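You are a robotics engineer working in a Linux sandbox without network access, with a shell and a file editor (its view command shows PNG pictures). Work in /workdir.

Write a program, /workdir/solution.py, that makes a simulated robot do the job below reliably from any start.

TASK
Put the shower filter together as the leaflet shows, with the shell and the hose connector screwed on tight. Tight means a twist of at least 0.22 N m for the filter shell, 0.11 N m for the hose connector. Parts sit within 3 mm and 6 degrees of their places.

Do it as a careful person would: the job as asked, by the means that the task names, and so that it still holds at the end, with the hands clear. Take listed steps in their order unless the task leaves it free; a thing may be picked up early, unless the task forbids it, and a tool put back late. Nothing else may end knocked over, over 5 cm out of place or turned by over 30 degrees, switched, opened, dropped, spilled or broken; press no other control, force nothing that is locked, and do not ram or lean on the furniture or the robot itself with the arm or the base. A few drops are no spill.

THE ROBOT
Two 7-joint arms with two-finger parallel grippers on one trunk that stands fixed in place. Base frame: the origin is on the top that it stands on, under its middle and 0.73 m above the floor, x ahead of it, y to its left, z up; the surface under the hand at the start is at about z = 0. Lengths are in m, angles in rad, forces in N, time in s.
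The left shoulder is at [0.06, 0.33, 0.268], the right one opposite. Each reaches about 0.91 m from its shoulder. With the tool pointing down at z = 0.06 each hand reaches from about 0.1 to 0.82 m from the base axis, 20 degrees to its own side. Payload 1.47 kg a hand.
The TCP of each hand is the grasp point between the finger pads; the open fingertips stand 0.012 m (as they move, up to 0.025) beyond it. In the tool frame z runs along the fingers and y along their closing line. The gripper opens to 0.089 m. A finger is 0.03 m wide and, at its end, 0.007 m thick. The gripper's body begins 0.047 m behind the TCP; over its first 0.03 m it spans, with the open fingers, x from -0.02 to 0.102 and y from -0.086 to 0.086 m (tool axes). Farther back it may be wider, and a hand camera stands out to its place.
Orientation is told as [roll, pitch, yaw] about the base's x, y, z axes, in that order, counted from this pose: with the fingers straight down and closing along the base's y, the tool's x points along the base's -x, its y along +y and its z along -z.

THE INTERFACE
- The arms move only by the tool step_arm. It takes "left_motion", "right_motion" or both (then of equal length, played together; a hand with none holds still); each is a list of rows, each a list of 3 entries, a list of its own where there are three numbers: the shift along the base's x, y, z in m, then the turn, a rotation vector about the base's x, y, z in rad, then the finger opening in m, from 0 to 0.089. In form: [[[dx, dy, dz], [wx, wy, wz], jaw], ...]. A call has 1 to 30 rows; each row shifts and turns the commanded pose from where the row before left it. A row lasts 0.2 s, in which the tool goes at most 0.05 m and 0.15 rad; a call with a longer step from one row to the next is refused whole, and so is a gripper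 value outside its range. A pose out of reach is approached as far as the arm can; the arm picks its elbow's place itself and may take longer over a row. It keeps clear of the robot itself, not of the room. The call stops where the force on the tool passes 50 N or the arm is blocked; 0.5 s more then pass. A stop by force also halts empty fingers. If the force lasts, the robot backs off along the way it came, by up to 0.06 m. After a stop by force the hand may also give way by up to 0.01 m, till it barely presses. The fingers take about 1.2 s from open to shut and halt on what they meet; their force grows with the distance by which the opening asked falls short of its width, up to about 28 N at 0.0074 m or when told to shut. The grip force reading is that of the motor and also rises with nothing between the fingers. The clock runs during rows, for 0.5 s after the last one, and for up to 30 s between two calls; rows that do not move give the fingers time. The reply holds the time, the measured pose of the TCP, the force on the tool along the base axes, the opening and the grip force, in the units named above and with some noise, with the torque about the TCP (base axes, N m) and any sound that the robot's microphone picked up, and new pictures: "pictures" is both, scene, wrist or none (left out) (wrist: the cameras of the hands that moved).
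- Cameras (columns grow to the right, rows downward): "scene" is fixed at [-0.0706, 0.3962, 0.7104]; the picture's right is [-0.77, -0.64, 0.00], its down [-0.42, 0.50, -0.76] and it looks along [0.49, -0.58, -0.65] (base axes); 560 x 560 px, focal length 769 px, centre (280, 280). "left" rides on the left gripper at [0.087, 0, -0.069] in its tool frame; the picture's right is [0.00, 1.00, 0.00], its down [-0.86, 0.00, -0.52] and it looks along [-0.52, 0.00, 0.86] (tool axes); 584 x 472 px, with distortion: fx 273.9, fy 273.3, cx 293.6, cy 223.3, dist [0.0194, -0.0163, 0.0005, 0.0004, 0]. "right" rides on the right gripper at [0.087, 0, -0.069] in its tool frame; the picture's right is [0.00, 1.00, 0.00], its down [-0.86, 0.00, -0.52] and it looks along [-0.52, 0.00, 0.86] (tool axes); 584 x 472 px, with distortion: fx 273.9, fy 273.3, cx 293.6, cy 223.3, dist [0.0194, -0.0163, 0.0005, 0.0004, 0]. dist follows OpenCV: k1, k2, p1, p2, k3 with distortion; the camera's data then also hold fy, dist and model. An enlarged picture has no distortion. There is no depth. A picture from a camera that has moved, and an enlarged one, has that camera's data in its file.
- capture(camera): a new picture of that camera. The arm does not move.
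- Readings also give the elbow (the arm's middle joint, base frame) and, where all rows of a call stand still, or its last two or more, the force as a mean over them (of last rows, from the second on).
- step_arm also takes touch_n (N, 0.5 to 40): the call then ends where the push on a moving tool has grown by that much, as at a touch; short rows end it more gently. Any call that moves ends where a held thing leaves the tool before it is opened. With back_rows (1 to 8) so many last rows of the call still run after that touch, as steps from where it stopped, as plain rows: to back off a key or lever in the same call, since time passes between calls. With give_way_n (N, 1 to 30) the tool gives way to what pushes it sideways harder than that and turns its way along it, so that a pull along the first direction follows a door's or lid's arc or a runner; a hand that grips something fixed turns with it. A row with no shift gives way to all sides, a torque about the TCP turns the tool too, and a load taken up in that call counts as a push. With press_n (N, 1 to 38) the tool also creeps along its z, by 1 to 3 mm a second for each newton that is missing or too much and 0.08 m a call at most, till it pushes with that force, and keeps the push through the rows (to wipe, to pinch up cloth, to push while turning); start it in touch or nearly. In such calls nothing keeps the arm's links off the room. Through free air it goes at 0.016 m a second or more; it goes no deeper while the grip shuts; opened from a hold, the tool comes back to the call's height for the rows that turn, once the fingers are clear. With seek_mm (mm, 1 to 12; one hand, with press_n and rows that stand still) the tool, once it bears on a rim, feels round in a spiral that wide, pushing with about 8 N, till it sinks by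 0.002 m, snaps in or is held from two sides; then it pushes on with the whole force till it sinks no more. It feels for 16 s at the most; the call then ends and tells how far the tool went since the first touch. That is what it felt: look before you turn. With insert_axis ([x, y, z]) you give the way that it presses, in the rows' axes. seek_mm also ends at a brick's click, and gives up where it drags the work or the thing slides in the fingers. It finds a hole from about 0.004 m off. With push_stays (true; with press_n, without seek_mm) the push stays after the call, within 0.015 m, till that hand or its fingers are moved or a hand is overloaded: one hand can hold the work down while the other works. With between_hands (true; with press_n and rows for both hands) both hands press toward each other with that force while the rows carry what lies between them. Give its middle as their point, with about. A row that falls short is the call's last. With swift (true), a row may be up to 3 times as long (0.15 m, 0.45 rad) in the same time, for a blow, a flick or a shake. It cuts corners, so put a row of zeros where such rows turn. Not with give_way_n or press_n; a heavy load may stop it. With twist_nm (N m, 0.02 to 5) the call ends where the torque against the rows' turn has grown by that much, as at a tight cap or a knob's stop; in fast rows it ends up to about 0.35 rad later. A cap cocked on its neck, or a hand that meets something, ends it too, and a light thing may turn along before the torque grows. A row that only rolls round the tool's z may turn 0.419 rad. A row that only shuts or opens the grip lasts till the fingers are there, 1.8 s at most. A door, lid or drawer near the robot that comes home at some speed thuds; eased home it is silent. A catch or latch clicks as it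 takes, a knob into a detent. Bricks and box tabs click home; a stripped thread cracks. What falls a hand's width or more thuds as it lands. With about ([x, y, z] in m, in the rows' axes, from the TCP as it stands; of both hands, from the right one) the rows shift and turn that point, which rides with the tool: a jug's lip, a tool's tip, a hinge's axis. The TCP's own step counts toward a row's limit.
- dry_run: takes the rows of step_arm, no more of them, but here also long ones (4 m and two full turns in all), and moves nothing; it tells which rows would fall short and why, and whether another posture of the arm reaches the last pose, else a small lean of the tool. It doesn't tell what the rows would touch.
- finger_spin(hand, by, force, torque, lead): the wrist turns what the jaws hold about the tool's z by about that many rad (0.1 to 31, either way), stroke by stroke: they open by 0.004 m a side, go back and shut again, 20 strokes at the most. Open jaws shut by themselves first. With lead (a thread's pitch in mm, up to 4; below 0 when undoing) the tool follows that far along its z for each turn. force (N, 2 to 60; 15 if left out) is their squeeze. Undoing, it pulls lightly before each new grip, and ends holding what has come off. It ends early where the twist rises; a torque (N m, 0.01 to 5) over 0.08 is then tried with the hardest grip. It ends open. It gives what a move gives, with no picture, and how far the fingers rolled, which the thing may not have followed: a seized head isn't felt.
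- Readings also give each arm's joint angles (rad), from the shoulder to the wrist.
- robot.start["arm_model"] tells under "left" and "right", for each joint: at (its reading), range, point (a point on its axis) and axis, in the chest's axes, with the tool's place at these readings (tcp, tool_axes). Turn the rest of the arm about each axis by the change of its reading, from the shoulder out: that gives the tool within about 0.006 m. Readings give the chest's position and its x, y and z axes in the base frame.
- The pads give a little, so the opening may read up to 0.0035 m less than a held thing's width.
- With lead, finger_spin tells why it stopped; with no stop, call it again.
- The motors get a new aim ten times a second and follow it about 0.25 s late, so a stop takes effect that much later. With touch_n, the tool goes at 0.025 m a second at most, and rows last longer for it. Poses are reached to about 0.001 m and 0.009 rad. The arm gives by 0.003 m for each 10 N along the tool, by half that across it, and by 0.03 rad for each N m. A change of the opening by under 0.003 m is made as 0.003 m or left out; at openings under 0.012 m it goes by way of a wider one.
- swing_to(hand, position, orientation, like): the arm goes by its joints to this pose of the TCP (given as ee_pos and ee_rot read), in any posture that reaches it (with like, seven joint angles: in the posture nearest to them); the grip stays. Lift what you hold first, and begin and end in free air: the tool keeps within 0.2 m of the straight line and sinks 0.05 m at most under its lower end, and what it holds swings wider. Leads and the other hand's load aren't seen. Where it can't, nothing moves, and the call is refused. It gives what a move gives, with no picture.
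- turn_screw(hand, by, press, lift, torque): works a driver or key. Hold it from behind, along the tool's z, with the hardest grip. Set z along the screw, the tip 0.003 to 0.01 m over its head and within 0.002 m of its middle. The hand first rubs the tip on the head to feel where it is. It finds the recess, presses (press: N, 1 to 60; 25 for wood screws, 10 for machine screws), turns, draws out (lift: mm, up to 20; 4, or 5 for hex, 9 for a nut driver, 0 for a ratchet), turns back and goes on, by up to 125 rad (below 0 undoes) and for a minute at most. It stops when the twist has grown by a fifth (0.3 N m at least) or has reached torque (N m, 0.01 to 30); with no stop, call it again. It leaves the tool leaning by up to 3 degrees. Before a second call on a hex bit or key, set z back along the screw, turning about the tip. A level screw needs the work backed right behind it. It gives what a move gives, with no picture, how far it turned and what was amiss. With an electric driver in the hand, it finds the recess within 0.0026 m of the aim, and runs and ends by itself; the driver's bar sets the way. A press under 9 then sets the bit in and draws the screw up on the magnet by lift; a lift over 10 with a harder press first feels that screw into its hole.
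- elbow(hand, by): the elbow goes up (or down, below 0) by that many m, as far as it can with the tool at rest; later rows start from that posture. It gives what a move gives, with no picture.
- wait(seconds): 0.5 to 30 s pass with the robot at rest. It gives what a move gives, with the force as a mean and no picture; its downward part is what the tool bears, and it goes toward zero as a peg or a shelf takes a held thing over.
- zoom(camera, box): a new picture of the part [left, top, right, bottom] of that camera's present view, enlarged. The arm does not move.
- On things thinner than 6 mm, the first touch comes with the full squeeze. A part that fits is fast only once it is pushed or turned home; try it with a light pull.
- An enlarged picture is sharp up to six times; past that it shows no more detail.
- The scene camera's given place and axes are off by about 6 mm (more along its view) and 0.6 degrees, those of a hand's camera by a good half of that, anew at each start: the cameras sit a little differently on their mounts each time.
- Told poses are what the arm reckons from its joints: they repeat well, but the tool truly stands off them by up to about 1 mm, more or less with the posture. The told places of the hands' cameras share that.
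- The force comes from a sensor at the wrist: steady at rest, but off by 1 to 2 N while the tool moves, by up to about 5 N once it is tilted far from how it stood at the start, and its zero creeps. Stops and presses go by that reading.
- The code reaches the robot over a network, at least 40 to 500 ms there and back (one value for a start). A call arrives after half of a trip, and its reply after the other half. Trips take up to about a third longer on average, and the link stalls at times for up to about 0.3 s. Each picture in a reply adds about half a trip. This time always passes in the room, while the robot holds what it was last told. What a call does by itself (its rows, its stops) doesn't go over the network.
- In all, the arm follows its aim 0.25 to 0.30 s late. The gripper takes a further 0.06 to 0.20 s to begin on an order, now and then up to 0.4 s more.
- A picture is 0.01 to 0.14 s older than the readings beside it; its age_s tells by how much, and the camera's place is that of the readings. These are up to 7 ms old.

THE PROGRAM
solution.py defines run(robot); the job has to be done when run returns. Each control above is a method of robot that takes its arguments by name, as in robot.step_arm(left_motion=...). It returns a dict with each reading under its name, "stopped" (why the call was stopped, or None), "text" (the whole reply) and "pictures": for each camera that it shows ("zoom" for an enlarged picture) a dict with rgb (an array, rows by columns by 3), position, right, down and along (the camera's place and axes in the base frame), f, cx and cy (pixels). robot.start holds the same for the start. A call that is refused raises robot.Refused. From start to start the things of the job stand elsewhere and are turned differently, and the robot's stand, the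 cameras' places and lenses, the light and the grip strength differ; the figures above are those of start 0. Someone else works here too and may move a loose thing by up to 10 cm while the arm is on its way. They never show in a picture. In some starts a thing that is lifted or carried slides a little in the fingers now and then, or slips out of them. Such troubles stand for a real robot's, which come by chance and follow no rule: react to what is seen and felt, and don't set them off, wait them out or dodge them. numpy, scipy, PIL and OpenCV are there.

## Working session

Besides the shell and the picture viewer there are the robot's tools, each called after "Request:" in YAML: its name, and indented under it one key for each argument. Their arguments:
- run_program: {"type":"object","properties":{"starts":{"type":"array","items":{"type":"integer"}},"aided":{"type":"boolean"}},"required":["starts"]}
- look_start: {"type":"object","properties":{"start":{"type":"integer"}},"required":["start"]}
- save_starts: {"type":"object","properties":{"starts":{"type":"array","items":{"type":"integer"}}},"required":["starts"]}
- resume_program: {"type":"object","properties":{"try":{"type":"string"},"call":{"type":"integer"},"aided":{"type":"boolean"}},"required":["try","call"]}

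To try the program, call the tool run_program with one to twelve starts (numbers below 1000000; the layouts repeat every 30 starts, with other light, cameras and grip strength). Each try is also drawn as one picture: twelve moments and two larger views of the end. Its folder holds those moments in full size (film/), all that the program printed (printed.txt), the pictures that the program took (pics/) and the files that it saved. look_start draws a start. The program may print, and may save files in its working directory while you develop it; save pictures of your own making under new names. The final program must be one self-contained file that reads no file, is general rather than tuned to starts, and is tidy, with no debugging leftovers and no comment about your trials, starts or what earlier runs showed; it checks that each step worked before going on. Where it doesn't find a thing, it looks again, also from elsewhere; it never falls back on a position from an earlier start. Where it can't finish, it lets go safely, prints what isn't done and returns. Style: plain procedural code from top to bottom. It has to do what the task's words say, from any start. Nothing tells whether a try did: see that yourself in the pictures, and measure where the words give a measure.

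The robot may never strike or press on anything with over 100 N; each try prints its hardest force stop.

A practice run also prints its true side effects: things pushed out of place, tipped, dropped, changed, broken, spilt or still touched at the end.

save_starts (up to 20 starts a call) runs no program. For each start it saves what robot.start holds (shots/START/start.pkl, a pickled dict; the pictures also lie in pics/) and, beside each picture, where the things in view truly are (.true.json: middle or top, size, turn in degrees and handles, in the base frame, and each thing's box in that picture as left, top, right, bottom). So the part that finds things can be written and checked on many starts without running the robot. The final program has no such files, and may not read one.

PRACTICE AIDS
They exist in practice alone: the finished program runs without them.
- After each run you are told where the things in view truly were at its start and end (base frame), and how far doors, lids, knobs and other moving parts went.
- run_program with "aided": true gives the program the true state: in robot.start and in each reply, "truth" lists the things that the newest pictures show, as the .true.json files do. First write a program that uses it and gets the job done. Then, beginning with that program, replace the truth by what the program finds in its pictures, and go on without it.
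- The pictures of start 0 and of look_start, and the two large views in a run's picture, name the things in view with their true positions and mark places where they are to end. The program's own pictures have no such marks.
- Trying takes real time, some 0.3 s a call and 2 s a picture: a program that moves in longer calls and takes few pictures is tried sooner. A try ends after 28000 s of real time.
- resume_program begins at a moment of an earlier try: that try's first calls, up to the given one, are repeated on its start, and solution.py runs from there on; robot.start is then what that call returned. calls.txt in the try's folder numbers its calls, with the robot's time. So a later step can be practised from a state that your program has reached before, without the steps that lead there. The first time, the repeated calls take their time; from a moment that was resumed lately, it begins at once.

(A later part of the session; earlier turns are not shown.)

Request:
run_program:
  starts: [300,301,302,303,304,305,306,307,308,309]

```text
start 300: the program ran to its end; ended at 830 s after 398 calls; force stops 0; side effects: none; picture: runs/064_start300/film.png
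truly, at the start (base frame, m): filter cup middle [0.338, 0.105, 0.033], turned 127.0 degrees; strainer middle [0.197, -0.094, 0.035], turned 89.0 degrees; pleated cartridge middle [0.41, -0.116, 0.039], turned 171.0 degrees; sealing ring middle [0.236, -0.28, 0.02], turned -95.0 degrees; filter shell middle [0.429, -0.207, 0.045], turned 177.0 degrees; hose connector middle [0.487, -0.005, 0.013], turned 124.0 degrees; shower filter leaflet middle [0.6, -0.173, 0.133], turned -90.0 degrees; teal work board middle [0.302, -0.16, 0.009], turned -95.0 degrees; face cloth middle [0.462, 0.393, 0.018], its own corners [[0.519, 0.395, 0.003], [0.496, 0.291, 0.018], [0.442, 0.271, 0.029], [0.519, 0.509, 0.003]], 29% lying open
truly, at the end (base frame, m): filter cup middle [0.252, 0.012, 0.038], turned 46.0 degrees; strainer middle [0.253, 0.012, 0.059], turned 22.0 degrees; pleated cartridge middle [0.254, 0.012, 0.071], turned 104.0 degrees; sealing ring middle [0.252, 0.013, 0.053], turned -162.0 degrees; filter shell middle [0.252, 0.012, 0.09], turned 106.0 degrees; hose connector middle [0.252, 0.012, 0.13], turned 85.0 degrees; face cloth middle [0.462, 0.393, 0.018], its own corners [[0.519, 0.395, 0.003], [0.496, 0.291, 0.018], [0.442, 0.271, 0.029], [0.519, 0.509, 0.003]], 29% lying open
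The shell is tightened with 0.42 N m.
The connector is tightened with 0.22 N m.
The filter is put together.

start 301: the program ran to its end; ended at 913 s after 483 calls; force stops 0; side effects: none; picture: runs/064_start301/film.png
truly, at the start (base frame, m): filter cup middle [0.286, -0.003, 0.038], turned 12.0 degrees; pleated cartridge middle [0.322, 0.176, 0.039], turned -94.0 degrees; sealing ring middle [0.203, -0.106, 0.02], turned -94.0 degrees; filter shell middle [0.362, -0.111, 0.045], turned 50.0 degrees; hose connector middle [0.357, 0.102, 0.028], turned 127.0 degrees; shower filter leaflet middle [0.551, 0.086, 0.133], turned -91.0 degrees; teal work board middle [0.267, 0.015, 0.009], turned -94.0 degrees; face cloth middle [0.412, 0.543, 0.018], its own corners [[0.47, 0.545, 0.003], [0.446, 0.441, 0.018], [0.392, 0.421, 0.029], [0.469, 0.659, 0.003]], 29% lying open
truly, at the end (base frame, m): filter cup middle [0.287, -0.002, 0.038], turned -60.0 degrees; pleated cartridge middle [0.288, -0.003, 0.071], turned -165.0 degrees; sealing ring middle [0.287, -0.003, 0.053], turned -174.0 degrees; filter shell middle [0.287, -0.002, 0.09], turned -126.0 degrees; hose connector middle [0.287, -0.002, 0.13], turned 139.0 degrees; face cloth middle [0.412, 0.543, 0.018], its own corners [[0.47, 0.545, 0.003], [0.446, 0.441, 0.018], [0.392, 0.421, 0.029], [0.469, 0.659, 0.003]], 29% lying open
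Trying again: the shell did not come up with the hand.
The shell is tightened with 0.43 N m.
Trying again: the right arm was stopped on its way (stopped (right hand): the held thing left the tool; the commanded pose is now the measured one).
Trying again: the connector did not come up with the hand.
The connector is tightened with 0.27 N m.
The filter is put together.

start 302: the program ran to its end; ended at 864 s after 390 calls; force stops 0; side effects: none; picture: runs/064_start302/film.png
truly, at the start (base frame, m): filter cup middle [0.384, 0.183, 0.038], turned -21.0 degrees; strainer middle [0.24, 0.099, 0.035], turned -135.0 degrees; pleated cartridge middle [0.439, -0.044, 0.039], turned -1.0 degrees; sealing ring middle [0.24, -0.18, 0.02], turned -93.0 degrees; filter shell middle [0.407, -0.159, 0.045], turned 42.0 degrees; hose connector middle [0.372, -0.001, 0.028], turned 144.0 degrees; shower filter leaflet middle [0.593, -0.039, 0.133], turned -92.0 degrees; teal work board middle [0.302, -0.058, 0.009], turned -93.0 degrees
truly, at the end (base frame, m): filter cup middle [0.25, -0.032, 0.038], turned 156.0 degrees; strainer middle [0.25, -0.032, 0.059], turned 58.0 degrees; pleated cartridge middle [0.25, -0.033, 0.071], turned -168.0 degrees; sealing ring middle [0.25, -0.032, 0.053], turned 95.0 degrees; filter shell middle [0.25, -0.032, 0.09], turned -85.0 degrees; hose connector middle [0.25, -0.032, 0.13], turned 178.0 degrees; face cloth middle [0.462, 0.493, 0.018], its own corners [[0.519, 0.495, 0.003], [0.496, 0.392, 0.018], [0.442, 0.371, 0.029], [0.519, 0.61, 0.003]], 29% lying open
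The shell is tightened with 0.46 N m.
Trying again: the connector is not where it was seen.
The connector is tightened with 0.24 N m.
The filter is put together.

start 303: the program ran to its end; ended at 743 s after 367 calls; force stops 0; side effects: none; picture: runs/064_start303/film.png
truly, at the start (base frame, m): filter cup middle [0.318, 0.032, 0.038], turned 3.0 degrees; strainer middle [0.17, 0.157, 0.035], turned 68.0 degrees; pleated cartridge middle [0.376, 0.163, 0.039], turned -25.0 degrees; sealing ring middle [0.245, -0.05, 0.02], turned -91.0 degrees; filter shell middle [0.374, -0.13, 0.045], turned -80.0 degrees; hose connector middle [0.437, 0.1, 0.028], turned -144.0 degrees; shower filter leaflet middle [0.587, 0.127, 0.133], turned -86.0 degrees; teal work board middle [0.303, 0.074, 0.009], turned -91.0 degrees
truly, at the end (base frame, m): filter cup middle [0.323, 0.032, 0.038], turned 30.0 degrees; pleated cartridge middle [0.322, 0.032, 0.071], turned 2.0 degrees; sealing ring middle [0.323, 0.032, 0.053], turned -64.0 degrees; filter shell middle [0.323, 0.032, 0.09], turned -60.0 degrees; hose connector middle [0.323, 0.032, 0.13], turned 3.0 degrees; face cloth middle [0.462, 0.593, 0.018], its own corners [[0.519, 0.595, 0.003], [0.496, 0.492, 0.018], [0.442, 0.471, 0.029], [0.519, 0.71, 0.003]], 29% lying open
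The shell is tightened with 0.42 N m.
The connector is tightened with 0.28 N m.
The filter is put together.

start 304: the program ran to its end; ended at 819 s after 400 calls; force stops 0; side effects: none; picture: runs/064_start304/film.png
truly, at the start (base frame, m): filter cup middle [0.322, 0.019, 0.038], turned 75.0 degrees; strainer middle [0.278, 0.204, 0.035], turned 157.0 degrees; pleated cartridge middle [0.412, -0.081, 0.039], turned 155.0 degrees; sealing ring middle [0.263, -0.14, 0.02], turned -90.0 degrees; filter shell middle [0.418, -0.159, 0.045], turned 170.0 degrees; hose connector middle [0.452, -0.019, 0.028], turned -162.0 degrees; shower filter leaflet middle [0.593, 0.001, 0.133], turned -89.0 degrees; teal work board middle [0.318, -0.014, 0.009], turned -90.0 degrees
truly, at the end (base frame, m): filter cup middle [0.323, 0.024, 0.038], turned 55.0 degrees; strainer middle [0.324, 0.024, 0.059], turned 137.0 degrees; pleated cartridge middle [0.324, 0.025, 0.071], turned 135.0 degrees; sealing ring middle [0.323, 0.024, 0.053], turned -110.0 degrees; filter shell middle [0.323, 0.024, 0.09], turned 100.0 degrees; hose connector middle [0.323, 0.024, 0.13], turned -24.0 degrees; face cloth middle [0.462, 0.543, 0.018], its own corners [[0.519, 0.545, 0.003], [0.496, 0.442, 0.018], [0.442, 0.421, 0.029], [0.519, 0.66, 0.003]], 29% lying open
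The shell is tightened with 0.40 N m.
The connector is tightened with 0.28 N m.
The filter is put together.

start 305: the program ran to its end; ended at 846 s after 381 calls; force stops 0; side effects: none; picture: runs/064_start305/film.png
truly, at the start (base frame, m): filter cup middle [0.24, 0.066, 0.038], turned 100.0 degrees; strainer middle [0.146, 0.12, 0.035], turned -85.0 degrees; pleated cartridge middle [0.359, 0.252, 0.039], turned -65.0 degrees; sealing ring middle [0.224, -0.037, 0.02], turned -89.0 degrees; filter shell middle [0.39, -0.125, 0.045], turned 103.0 degrees; hose connector middle [0.387, 0.191, 0.028], turned -3.0 degrees; shower filter leaflet middle [0.544, 0.032, 0.133], turned -91.0 degrees; teal work board middle [0.278, 0.089, 0.009], turned -89.0 degrees
truly, at the end (base frame, m): filter cup middle [0.312, 0.048, 0.038], turned -88.0 degrees; pleated cartridge middle [0.313, 0.048, 0.071], turned 95.0 degrees; sealing ring middle [0.312, 0.048, 0.053], turned 71.0 degrees; filter shell middle [0.312, 0.048, 0.09], turned -149.0 degrees; hose connector middle [0.312, 0.048, 0.13], turned -93.0 degrees; face cloth middle [0.412, 0.593, 0.018], its own corners [[0.47, 0.595, 0.003], [0.446, 0.491, 0.018], [0.392, 0.471, 0.029], [0.469, 0.709, 0.003]], 29% lying open
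The shell is tightened with 0.38 N m.
The connector is tightened with 0.25 N m.
The filter is put together.

start 306: the program ran to its end; ended at 699 s after 343 calls; force stops 0; side effects: none; picture: runs/064_start306/film.png
truly, at the start (base frame, m): filter cup middle [0.307, -0.005, 0.038], turned 101.0 degrees; strainer middle [0.198, -0.002, 0.035], turned -31.0 degrees; pleated cartridge middle [0.391, -0.071, 0.039], turned 171.0 degrees; sealing ring middle [0.219, -0.172, 0.02], turned -95.0 degrees; filter shell middle [0.387, -0.256, 0.045], turned -39.0 degrees; hose connector middle [0.392, -0.134, 0.028], turned 94.0 degrees; shower filter leaflet middle [0.594, -0.004, 0.133], turned -89.0 degrees; teal work board middle [0.285, -0.052, 0.009], turned -95.0 degrees
truly, at the end (base frame, m): filter cup middle [0.309, -0.002, 0.038], turned 52.0 degrees; strainer middle [0.309, -0.002, 0.059], turned -84.0 degrees; pleated cartridge middle [0.309, -0.002, 0.071], turned 121.0 degrees; sealing ring middle [0.309, -0.002, 0.053], turned -143.0 degrees; filter shell middle [0.309, -0.002, 0.09], turned -91.0 degrees; hose connector middle [0.309, -0.002, 0.13], turned -143.0 degrees; face cloth middle [0.462, 0.493, 0.018], its own corners [[0.52, 0.495, 0.003], [0.496, 0.391, 0.018], [0.442, 0.371, 0.029], [0.519, 0.609, 0.003]], 29% lying open
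The shell is tightened with 0.44 N m.
The connector is tightened with 0.32 N m.
The filter is put together.

start 307: the program ran to its end; ended at 695 s after 342 calls; force stops 0; side effects: none; picture: runs/064_start307/film.png
truly, at the start (base frame, m): filter cup middle [0.308, -0.118, 0.038], turned -102.0 degrees; strainer middle [0.178, -0.022, 0.035], turned -125.0 degrees; pleated cartridge middle [0.368, 0.114, 0.039], turned 124.0 degrees; sealing ring middle [0.255, -0.213, 0.02], turned -86.0 degrees; filter shell middle [0.388, -0.284, 0.045], turned 75.0 degrees; hose connector middle [0.403, -0.053, 0.028], turned 79.0 degrees; shower filter leaflet middle [0.592, -0.122, 0.133], turned -90.0 degrees; teal work board middle [0.302, -0.084, 0.009], turned -86.0 degrees
truly, at the end (base frame, m): filter cup middle [0.308, -0.115, 0.038], turned 36.0 degrees; pleated cartridge middle [0.308, -0.115, 0.071], turned -99.0 degrees; sealing ring middle [0.308, -0.115, 0.053], turned 50.0 degrees; filter shell middle [0.308, -0.115, 0.09], turned -151.0 degrees; hose connector middle [0.308, -0.115, 0.13], turned -31.0 degrees; face cloth middle [0.462, 0.443, 0.018], its own corners [[0.519, 0.445, 0.003], [0.496, 0.341, 0.018], [0.442, 0.321, 0.029], [0.519, 0.559, 0.003]], 29% lying open
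The shell is tightened with 0.50 N m.
The connector is tightened with 0.24 N m.
The filter is put together.

start 308: the program ran to its end; ended at 631 s after 317 calls; force stops 0; side effects: none; picture: runs/064_start308/film.png
truly, at the start (base frame, m): filter cup middle [0.277, -0.148, 0.038], turned 131.0 degrees; strainer middle [0.239, 0.086, 0.035], turned 17.0 degrees; pleated cartridge middle [0.407, -0.124, 0.039], turned -110.0 degrees; sealing ring middle [0.243, -0.252, 0.02], turned -91.0 degrees; filter shell middle [0.358, -0.008, 0.045], turned 32.0 degrees; hose connector middle [0.377, -0.198, 0.028], turned -5.0 degrees; shower filter leaflet middle [0.59, -0.094, 0.133], turned -91.0 degrees; teal work board middle [0.3, -0.128, 0.009], turned -91.0 degrees
truly, at the end (base frame, m): filter cup middle [0.283, -0.143, 0.038], turned 35.0 degrees; pleated cartridge middle [0.283, -0.143, 0.071], turned 150.0 degrees; sealing ring middle [0.283, -0.143, 0.053], turned 169.0 degrees; filter shell middle [0.283, -0.143, 0.09], turned -69.0 degrees; hose connector middle [0.283, -0.143, 0.13], turned -172.0 degrees; face cloth middle [0.462, 0.443, 0.018], its own corners [[0.519, 0.445, 0.003], [0.496, 0.341, 0.018], [0.442, 0.321, 0.029], [0.519, 0.559, 0.003]], 29% lying open
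The shell is tightened with 0.43 N m.
The connector is tightened with 0.30 N m.
The filter is put together.

start 309: the program ran to its end; ended at 757 s after 385 calls; force stops 0; side effects: none; picture: runs/064_start309/film.png
truly, at the start (base frame, m): filter cup middle [0.239, -0.026, 0.038], turned -53.0 degrees; strainer middle [0.166, 0.149, 0.035], turned 130.0 degrees; pleated cartridge middle [0.385, 0.083, 0.039], turned 104.0 degrees; sealing ring middle [0.207, -0.13, 0.02], turned -87.0 degrees; filter shell middle [0.31, -0.135, 0.045], turned 100.0 degrees; hose connector middle [0.382, -0.015, 0.028], turned 51.0 degrees; shower filter leaflet middle [0.544, 0.013, 0.133], turned -91.0 degrees; teal work board middle [0.255, -0.002, 0.009], turned -87.0 degrees
truly, at the end (base frame, m): filter cup middle [0.244, -0.021, 0.038], turned 48.0 degrees; pleated cartridge middle [0.243, -0.022, 0.071], turned -149.0 degrees; sealing ring middle [0.244, -0.021, 0.053], turned 10.0 degrees; filter shell middle [0.244, -0.021, 0.09], turned -74.0 degrees; hose connector middle [0.244, -0.021, 0.13], turned 19.0 degrees; face cloth middle [0.412, 0.543, 0.018], its own corners [[0.47, 0.545, 0.003], [0.446, 0.441, 0.018], [0.392, 0.421, 0.029], [0.469, 0.659, 0.003]], 29% lying open
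Trying again: the fingers did not close on the cartridge.
The shell is tightened with 0.43 N m.
The connector is tightened with 0.23 N m.
The filter is put together.
```

View /workdir/runs/064_start301/film.png

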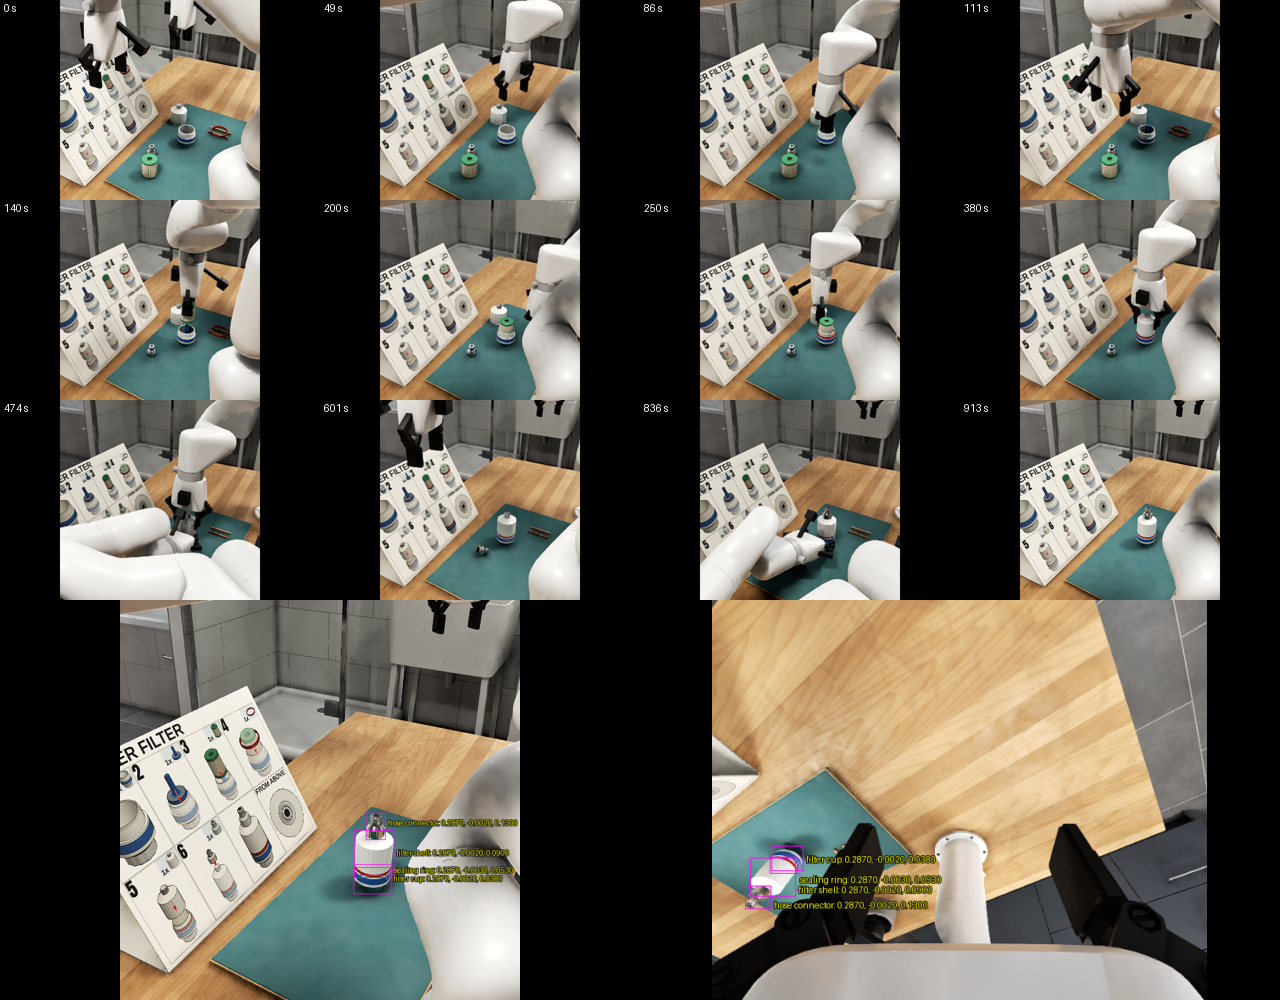

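Request:
run_program:
  starts: [310,311,312,313,314,315,316,317,318,319]

```text
start 310: the program ran to its end; ended at 942 s after 452 calls; force stops 0; side effects: none; picture: runs/065_start310/film.png
truly, at the start (base frame, m): filter cup middle [0.281, -0.043, 0.038], turned 111.0 degrees; strainer middle [0.28, 0.229, 0.035], turned 81.0 degrees; pleated cartridge middle [0.443, 0.196, 0.039], turned -101.0 degrees; sealing ring middle [0.269, -0.132, 0.02], turned -89.0 degrees; filter shell middle [0.399, -0.103, 0.045], turned -117.0 degrees; hose connector middle [0.386, 0.052, 0.028], turned 65.0 degrees; shower filter leaflet middle [0.596, -0.022, 0.133], turned -90.0 degrees; teal work board middle [0.322, -0.006, 0.009], turned -89.0 degrees
truly, at the end (base frame, m): filter cup middle [0.282, -0.043, 0.038], turned 148.0 degrees; strainer middle [0.282, -0.042, 0.059], turned 117.0 degrees; pleated cartridge middle [0.282, -0.041, 0.071], turned -68.0 degrees; sealing ring middle [0.282, -0.043, 0.053], turned -52.0 degrees; filter shell middle [0.282, -0.043, 0.09], turned 113.0 degrees; hose connector middle [0.282, -0.043, 0.13], turned 164.0 degrees; face cloth middle [0.462, 0.543, 0.018], its own corners [[0.52, 0.545, 0.003], [0.496, 0.441, 0.018], [0.442, 0.421, 0.029], [0.519, 0.659, 0.003]], 29% lying open
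Trying again: the right arm was stopped on its way (stopped (right hand): the held thing left the tool; the commanded pose is now the measured one).
Trying again: the fingers met something on their way to the shell.
The shell is tightened with 0.39 N m.
The connector is tightened with 0.23 N m.
The filter is put together.

start 311: the program ran to its end; ended at 931 s after 487 calls; force stops 0; side effects: none; picture: runs/065_start311/film.png
truly, at the start (base frame, m): filter cup middle [0.277, 0.087, 0.038], turned -154.0 degrees; strainer middle [0.158, 0.183, 0.035], turned 135.0 degrees; pleated cartridge middle [0.379, 0.207, 0.039], turned 151.0 degrees; sealing ring middle [0.204, -0.077, 0.02], turned -91.0 degrees; filter shell middle [0.329, -0.158, 0.045], turned 87.0 degrees; hose connector middle [0.332, -0.086, 0.028], turned 37.0 degrees; shower filter leaflet middle [0.538, 0.001, 0.133], turned -89.0 degrees; teal work board middle [0.262, 0.046, 0.009], turned -91.0 degrees; face cloth middle [0.412, 0.543, 0.018], its own corners [[0.47, 0.545, 0.003], [0.446, 0.441, 0.018], [0.392, 0.421, 0.029], [0.469, 0.659, 0.003]], 29% lying open
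truly, at the end (base frame, m): filter cup middle [0.262, 0.048, 0.038], turned -111.0 degrees; pleated cartridge middle [0.262, 0.048, 0.071], turned -151.0 degrees; sealing ring middle [0.262, 0.048, 0.053], turned -27.0 degrees; filter shell middle [0.262, 0.048, 0.09], turned -80.0 degrees; hose connector middle [0.262, 0.048, 0.13], turned 145.0 degrees; face cloth middle [0.412, 0.543, 0.018], its own corners [[0.47, 0.545, 0.003], [0.446, 0.441, 0.018], [0.392, 0.421, 0.029], [0.469, 0.659, 0.003]], 29% lying open
Trying again: the shell did not come up with the hand.
The shell is tightened with 0.43 N m.
The connector is tightened with 0.25 N m.
The filter is put together.

start 312: the program ran to its end; ended at 779 s after 399 calls; force stops 0; side effects: none; picture: runs/065_start312/film.png
truly, at the start (base frame, m): filter cup middle [0.375, -0.32, 0.028], turned 33.0 degrees; strainer middle [0.204, -0.002, 0.035], turned -15.0 degrees; pleated cartridge middle [0.444, 0.075, 0.039], turned -97.0 degrees; sealing ring middle [0.257, -0.169, 0.02], turned -91.0 degrees; filter shell middle [0.365, -0.188, 0.045], turned -43.0 degrees; hose connector middle [0.363, -0.037, 0.028], turned -168.0 degrees; teal work board middle [0.314, -0.045, 0.009], turned -91.0 degrees; shower filter leaflet middle [0.59, -0.05, 0.133], turned -90.0 degrees
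truly, at the end (base frame, m): filter cup middle [0.302, 0.036, 0.038], turned 121.0 degrees; strainer middle [0.302, 0.036, 0.059], turned 58.0 degrees; pleated cartridge middle [0.301, 0.037, 0.071], turned -24.0 degrees; sealing ring middle [0.302, 0.036, 0.053], turned -19.0 degrees; filter shell middle [0.302, 0.036, 0.09], turned 25.0 degrees; hose connector middle [0.302, 0.036, 0.13], turned -132.0 degrees; face cloth middle [0.462, 0.493, 0.018], its own corners [[0.52, 0.495, 0.003], [0.496, 0.391, 0.018], [0.442, 0.371, 0.029], [0.519, 0.609, 0.003]], 29% lying open
The shell is tightened with 0.40 N m.
The connector is tightened with 0.22 N m.
The filter is put together.

start 313: the program ran to its end; ended at 792 s after 342 calls; force stops 0; side effects: none; picture: runs/065_start313/film.png
truly, at the start (base frame, m): filter cup middle [0.29, 0.002, 0.038], turned 46.0 degrees; strainer middle [0.245, 0.184, 0.035], turned -159.0 degrees; pleated cartridge middle [0.451, -0.106, 0.039], turned 10.0 degrees; sealing ring middle [0.265, -0.125, 0.02], turned -90.0 degrees; filter shell middle [0.351, -0.203, 0.045], turned -151.0 degrees; hose connector middle [0.429, -0.004, 0.028], turned 36.0 degrees; shower filter leaflet middle [0.599, -0.009, 0.133], turned -90.0 degrees; teal work board middle [0.32, 0.0, 0.009], turned -90.0 degrees
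truly, at the end (base frame, m): filter cup middle [0.295, 0.006, 0.038], turned 176.0 degrees; pleated cartridge middle [0.294, 0.006, 0.072], turned 140.0 degrees; sealing ring middle [0.295, 0.006, 0.053], turned 41.0 degrees; filter shell middle [0.295, 0.006, 0.09], turned -115.0 degrees; hose connector middle [0.295, 0.006, 0.13], turned -30.0 degrees; face cloth middle [0.462, 0.543, 0.018], its own corners [[0.52, 0.545, 0.003], [0.496, 0.441, 0.018], [0.442, 0.421, 0.029], [0.519, 0.659, 0.003]], 29% lying open
The shell is tightened with 0.49 N m.
The connector is tightened with 0.23 N m.
The filter is put together.

start 314: the program ran to its end; ended at 841 s after 372 calls; force stops 0; side effects: none; picture: runs/065_start314/film.png
truly, at the start (base frame, m): filter cup middle [0.319, 0.089, 0.038], turned 8.0 degrees; strainer middle [0.23, 0.002, 0.035], turned 43.0 degrees; pleated cartridge middle [0.45, 0.139, 0.039], turned 72.0 degrees; sealing ring middle [0.247, -0.137, 0.02], turned -93.0 degrees; filter shell middle [0.357, -0.184, 0.045], turned 18.0 degrees; hose connector middle [0.439, 0.05, 0.028], turned -65.0 degrees; shower filter leaflet middle [0.595, -0.046, 0.133], turned -91.0 degrees; teal work board middle [0.309, -0.015, 0.009], turned -93.0 degrees
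truly, at the end (base frame, m): filter cup middle [0.326, -0.031, 0.038], turned 4.0 degrees; strainer middle [0.327, -0.031, 0.059], turned 59.0 degrees; pleated cartridge middle [0.327, -0.03, 0.071], turned 79.0 degrees; sealing ring middle [0.326, -0.031, 0.053], turned -85.0 degrees; filter shell middle [0.326, -0.031, 0.09], turned 111.0 degrees; hose connector middle [0.326, -0.031, 0.13], turned -165.0 degrees; face cloth middle [0.462, 0.493, 0.018], its own corners [[0.52, 0.495, 0.003], [0.496, 0.391, 0.018], [0.442, 0.371, 0.029], [0.519, 0.609, 0.003]], 29% lying open
Trying again: the strainer is not where it was seen.
The shell is tightened with 0.39 N m.
The connector is tightened with 0.22 N m.
The filter is put together.

start 315: the program ran to its end; ended at 964 s after 491 calls; force stops 0; side effects: none; picture: runs/065_start315/film.png
truly, at the start (base frame, m): filter cup middle [0.343, 0.29, 0.038], turned -9.0 degrees; strainer middle [0.171, 0.113, 0.035], turned 158.0 degrees; pleated cartridge middle [0.302, 0.027, 0.039], turned 32.0 degrees; sealing ring middle [0.215, -0.075, 0.02], turned -90.0 degrees; filter shell middle [0.388, 0.055, 0.045], turned 128.0 degrees; hose connector middle [0.336, 0.206, 0.028], turned 106.0 degrees; shower filter leaflet middle [0.555, 0.056, 0.133], turned -90.0 degrees; face cloth middle [0.412, 0.593, 0.018], its own corners [[0.47, 0.595, 0.003], [0.446, 0.491, 0.018], [0.392, 0.471, 0.029], [0.469, 0.709, 0.003]], 29% lying open; teal work board middle [0.27, 0.05, 0.009], turned -90.0 degrees
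truly, at the end (base frame, m): filter cup middle [0.216, 0.024, 0.038], turned 154.0 degrees; sealing ring middle [0.216, 0.024, 0.053], turned 86.0 degrees; filter shell middle [0.216, 0.024, 0.09], turned -103.0 degrees; hose connector middle [0.216, 0.024, 0.13], turned 22.0 degrees; face cloth middle [0.412, 0.593, 0.018], its own corners [[0.47, 0.595, 0.003], [0.446, 0.491, 0.018], [0.392, 0.471, 0.029], [0.469, 0.709, 0.003]], 29% lying open
Trying again: the cartridge did not come up with the hand.
The shell is tightened with 0.40 N m.
Trying again: the left arm was stopped on its way (stopped (left hand): the held thing left the tool; the commanded pose is now the measured one).
Trying again: the left arm was stopped on its way (stopped (left hand): the held thing left the tool; the commanded pose is now the measured one).
The connector is tightened with 0.23 N m.
The filter is put together.

start 316: the program ran to its end; ended at 699 s after 341 calls; force stops 0; side effects: none; picture: runs/065_start316/film.png
truly, at the start (base frame, m): filter cup middle [0.32, 0.107, 0.038], turned 178.0 degrees; strainer middle [0.181, -0.115, 0.035], turned -180.0 degrees; pleated cartridge middle [0.417, 0.051, 0.039], turned -67.0 degrees; sealing ring middle [0.238, -0.262, 0.02], turned -90.0 degrees; filter shell middle [0.36, -0.07, 0.045], turned 134.0 degrees; hose connector middle [0.391, -0.328, 0.028], turned -89.0 degrees; shower filter leaflet middle [0.592, -0.09, 0.133], turned -86.0 degrees; teal work board middle [0.293, -0.137, 0.009], turned -90.0 degrees; face cloth middle [0.462, 0.393, 0.018], its own corners [[0.519, 0.395, 0.003], [0.496, 0.292, 0.018], [0.442, 0.271, 0.029], [0.519, 0.51, 0.003]], 29% lying open
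truly, at the end (base frame, m): filter cup middle [0.233, 0.007, 0.038], turned 76.0 degrees; strainer middle [0.233, 0.007, 0.059], turned 91.0 degrees; pleated cartridge middle [0.233, 0.007, 0.071], turned -156.0 degrees; sealing ring middle [0.233, 0.007, 0.053], turned -177.0 degrees; filter shell middle [0.233, 0.007, 0.09], turned 42.0 degrees; hose connector middle [0.233, 0.007, 0.13], turned -74.0 degrees; face cloth middle [0.462, 0.393, 0.018], its own corners [[0.519, 0.395, 0.003], [0.496, 0.292, 0.018], [0.442, 0.271, 0.029], [0.519, 0.51, 0.003]], 29% lying open
The shell is tightened with 0.56 N m.
The connector is tightened with 0.24 N m.
The filter is put together.

start 317: the program ran to its end; ended at 770 s after 403 calls; force stops 0; side effects: none; picture: runs/065_start317/film.png
truly, at the start (base frame, m): filter cup middle [0.404, 0.297, 0.029], turned -8.0 degrees; strainer middle [0.176, 0.036, 0.032], turned -67.0 degrees; pleated cartridge middle [0.39, 0.038, 0.039], turned -118.0 degrees; sealing ring middle [0.269, -0.123, 0.02], turned -91.0 degrees; filter shell middle [0.413, -0.128, 0.045], turned -119.0 degrees; hose connector middle [0.407, 0.108, 0.028], turned -158.0 degrees; shower filter leaflet middle [0.587, 0.041, 0.133], turned -90.0 degrees; teal work board middle [0.326, 0.001, 0.009], turned -91.0 degrees; face cloth middle [0.462, 0.543, 0.018], its own corners [[0.52, 0.545, 0.003], [0.496, 0.441, 0.018], [0.442, 0.421, 0.029], [0.519, 0.659, 0.003]], 29% lying open
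truly, at the end (base frame, m): filter cup middle [0.286, 0.0, 0.038], turned -73.0 degrees; strainer middle [0.286, -0.001, 0.059], turned 2.0 degrees; pleated cartridge middle [0.286, -0.001, 0.071], turned -49.0 degrees; sealing ring middle [0.286, 0.0, 0.053], turned -25.0 degrees; filter shell middle [0.286, 0.0, 0.09], turned 35.0 degrees; hose connector middle [0.286, 0.0, 0.13], turned -36.0 degrees; face cloth middle [0.462, 0.543, 0.018], its own corners [[0.52, 0.545, 0.003], [0.496, 0.441, 0.018], [0.442, 0.421, 0.029], [0.519, 0.659, 0.003]], 29% lying open
Trying again: the fingers did not close on the strainer.
The shell is tightened with 0.47 N m.
The connector is tightened with 0.22 N m.
The filter is put together.

start 318: the program ran to its end; ended at 771 s after 341 calls; force stops 0; side effects: none; picture: runs/065_start318/film.png
truly, at the start (base frame, m): filter cup middle [0.252, -0.099, 0.038], turned -57.0 degrees; strainer middle [0.189, 0.031, 0.035], turned -56.0 degrees; pleated cartridge middle [0.431, 0.098, 0.039], turned 138.0 degrees; sealing ring middle [0.265, -0.225, 0.02], turned -90.0 degrees; filter shell middle [0.407, -0.035, 0.045], turned 29.0 degrees; hose connector middle [0.432, -0.305, 0.028], turned -102.0 degrees; shower filter leaflet middle [0.588, -0.044, 0.133], turned -86.0 degrees; teal work board middle [0.32, -0.1, 0.009], turned -90.0 degrees
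truly, at the end (base frame, m): filter cup middle [0.263, -0.103, 0.038], turned -33.0 degrees; pleated cartridge middle [0.263, -0.102, 0.071], turned 157.0 degrees; sealing ring middle [0.263, -0.103, 0.053], turned -81.0 degrees; filter shell middle [0.263, -0.103, 0.09], turned 42.0 degrees; hose connector middle [0.263, -0.103, 0.13], turned -105.0 degrees; face cloth middle [0.462, 0.443, 0.018], its own corners [[0.519, 0.445, 0.003], [0.496, 0.341, 0.018], [0.442, 0.321, 0.029], [0.519, 0.559, 0.003]], 29% lying open
The shell is tightened with 0.39 N m.
The connector is tightened with 0.23 N m.
The filter is put together.

start 319: the program ran to its end; ended at 793 s after 353 calls; force stops 0; side effects: none; picture: runs/065_start319/film.png
truly, at the start (base frame, m): filter cup middle [0.226, -0.152, 0.038], turned -88.0 degrees; strainer middle [0.161, 0.002, 0.035], turned 142.0 degrees; pleated cartridge middle [0.317, -0.092, 0.039], turned 70.0 degrees; sealing ring middle [0.215, -0.225, 0.02], turned -90.0 degrees; filter shell middle [0.339, -0.286, 0.045], turned 16.0 degrees; hose connector middle [0.37, -0.152, 0.028], turned -70.0 degrees; shower filter leaflet middle [0.546, -0.11, 0.133], turned -88.0 degrees; teal work board middle [0.27, -0.1, 0.009], turned -90.0 degrees
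truly, at the end (base frame, m): filter cup middle [0.292, 0.021, 0.038], turned -90.0 degrees; pleated cartridge middle [0.291, 0.02, 0.071], turned 63.0 degrees; sealing ring middle [0.292, 0.021, 0.053], turned -96.0 degrees; filter shell middle [0.292, 0.021, 0.09], turned 9.0 degrees; hose connector middle [0.292, 0.021, 0.13], turned 76.0 degrees; face cloth middle [0.412, 0.443, 0.018], its own corners [[0.469, 0.445, 0.003], [0.446, 0.342, 0.018], [0.392, 0.321, 0.029], [0.469, 0.56, 0.003]], 29% lying open
The shell is tightened with 0.50 N m.
The connector is tightened with 0.23 N m.
The filter is put together.
```

```bash
cd /workdir && python - <<'E'
import json,cv2,numpy as np,glob
ims=[]
for f in sorted(glob.glob('runs/065_start315/pics/*_zoom.json')):
    j=json.load(open(f)); p=np.array([0.216,0.024,0.07])-j['position']; z=p@j['along']
    u=j['cx']+j['f']*(p@j['right'])/z; v=j['cy']+j['f']*(p@j['down'])/z
    if j['f']/z>2500 and 150<u<430 and 100<v<380:
        c=cv2.resize(cv2.imread(f[:-4]+'png'),(220,180),interpolation=cv2.INTER_AREA); cv2.putText(c,f.split('/')[-1][:3],(4,20),0,0.7,(255,0,255),2); ims.append(c)
ims=ims[:24]
while len(ims)%6: ims.append(ims[0]*0)
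cv2.imwrite('/tmp/c315.png',np.vstack([np.hstack(ims[i:i+6]) for i in range(0,len(ims),6)]))
E
```

```text
(no output)
```

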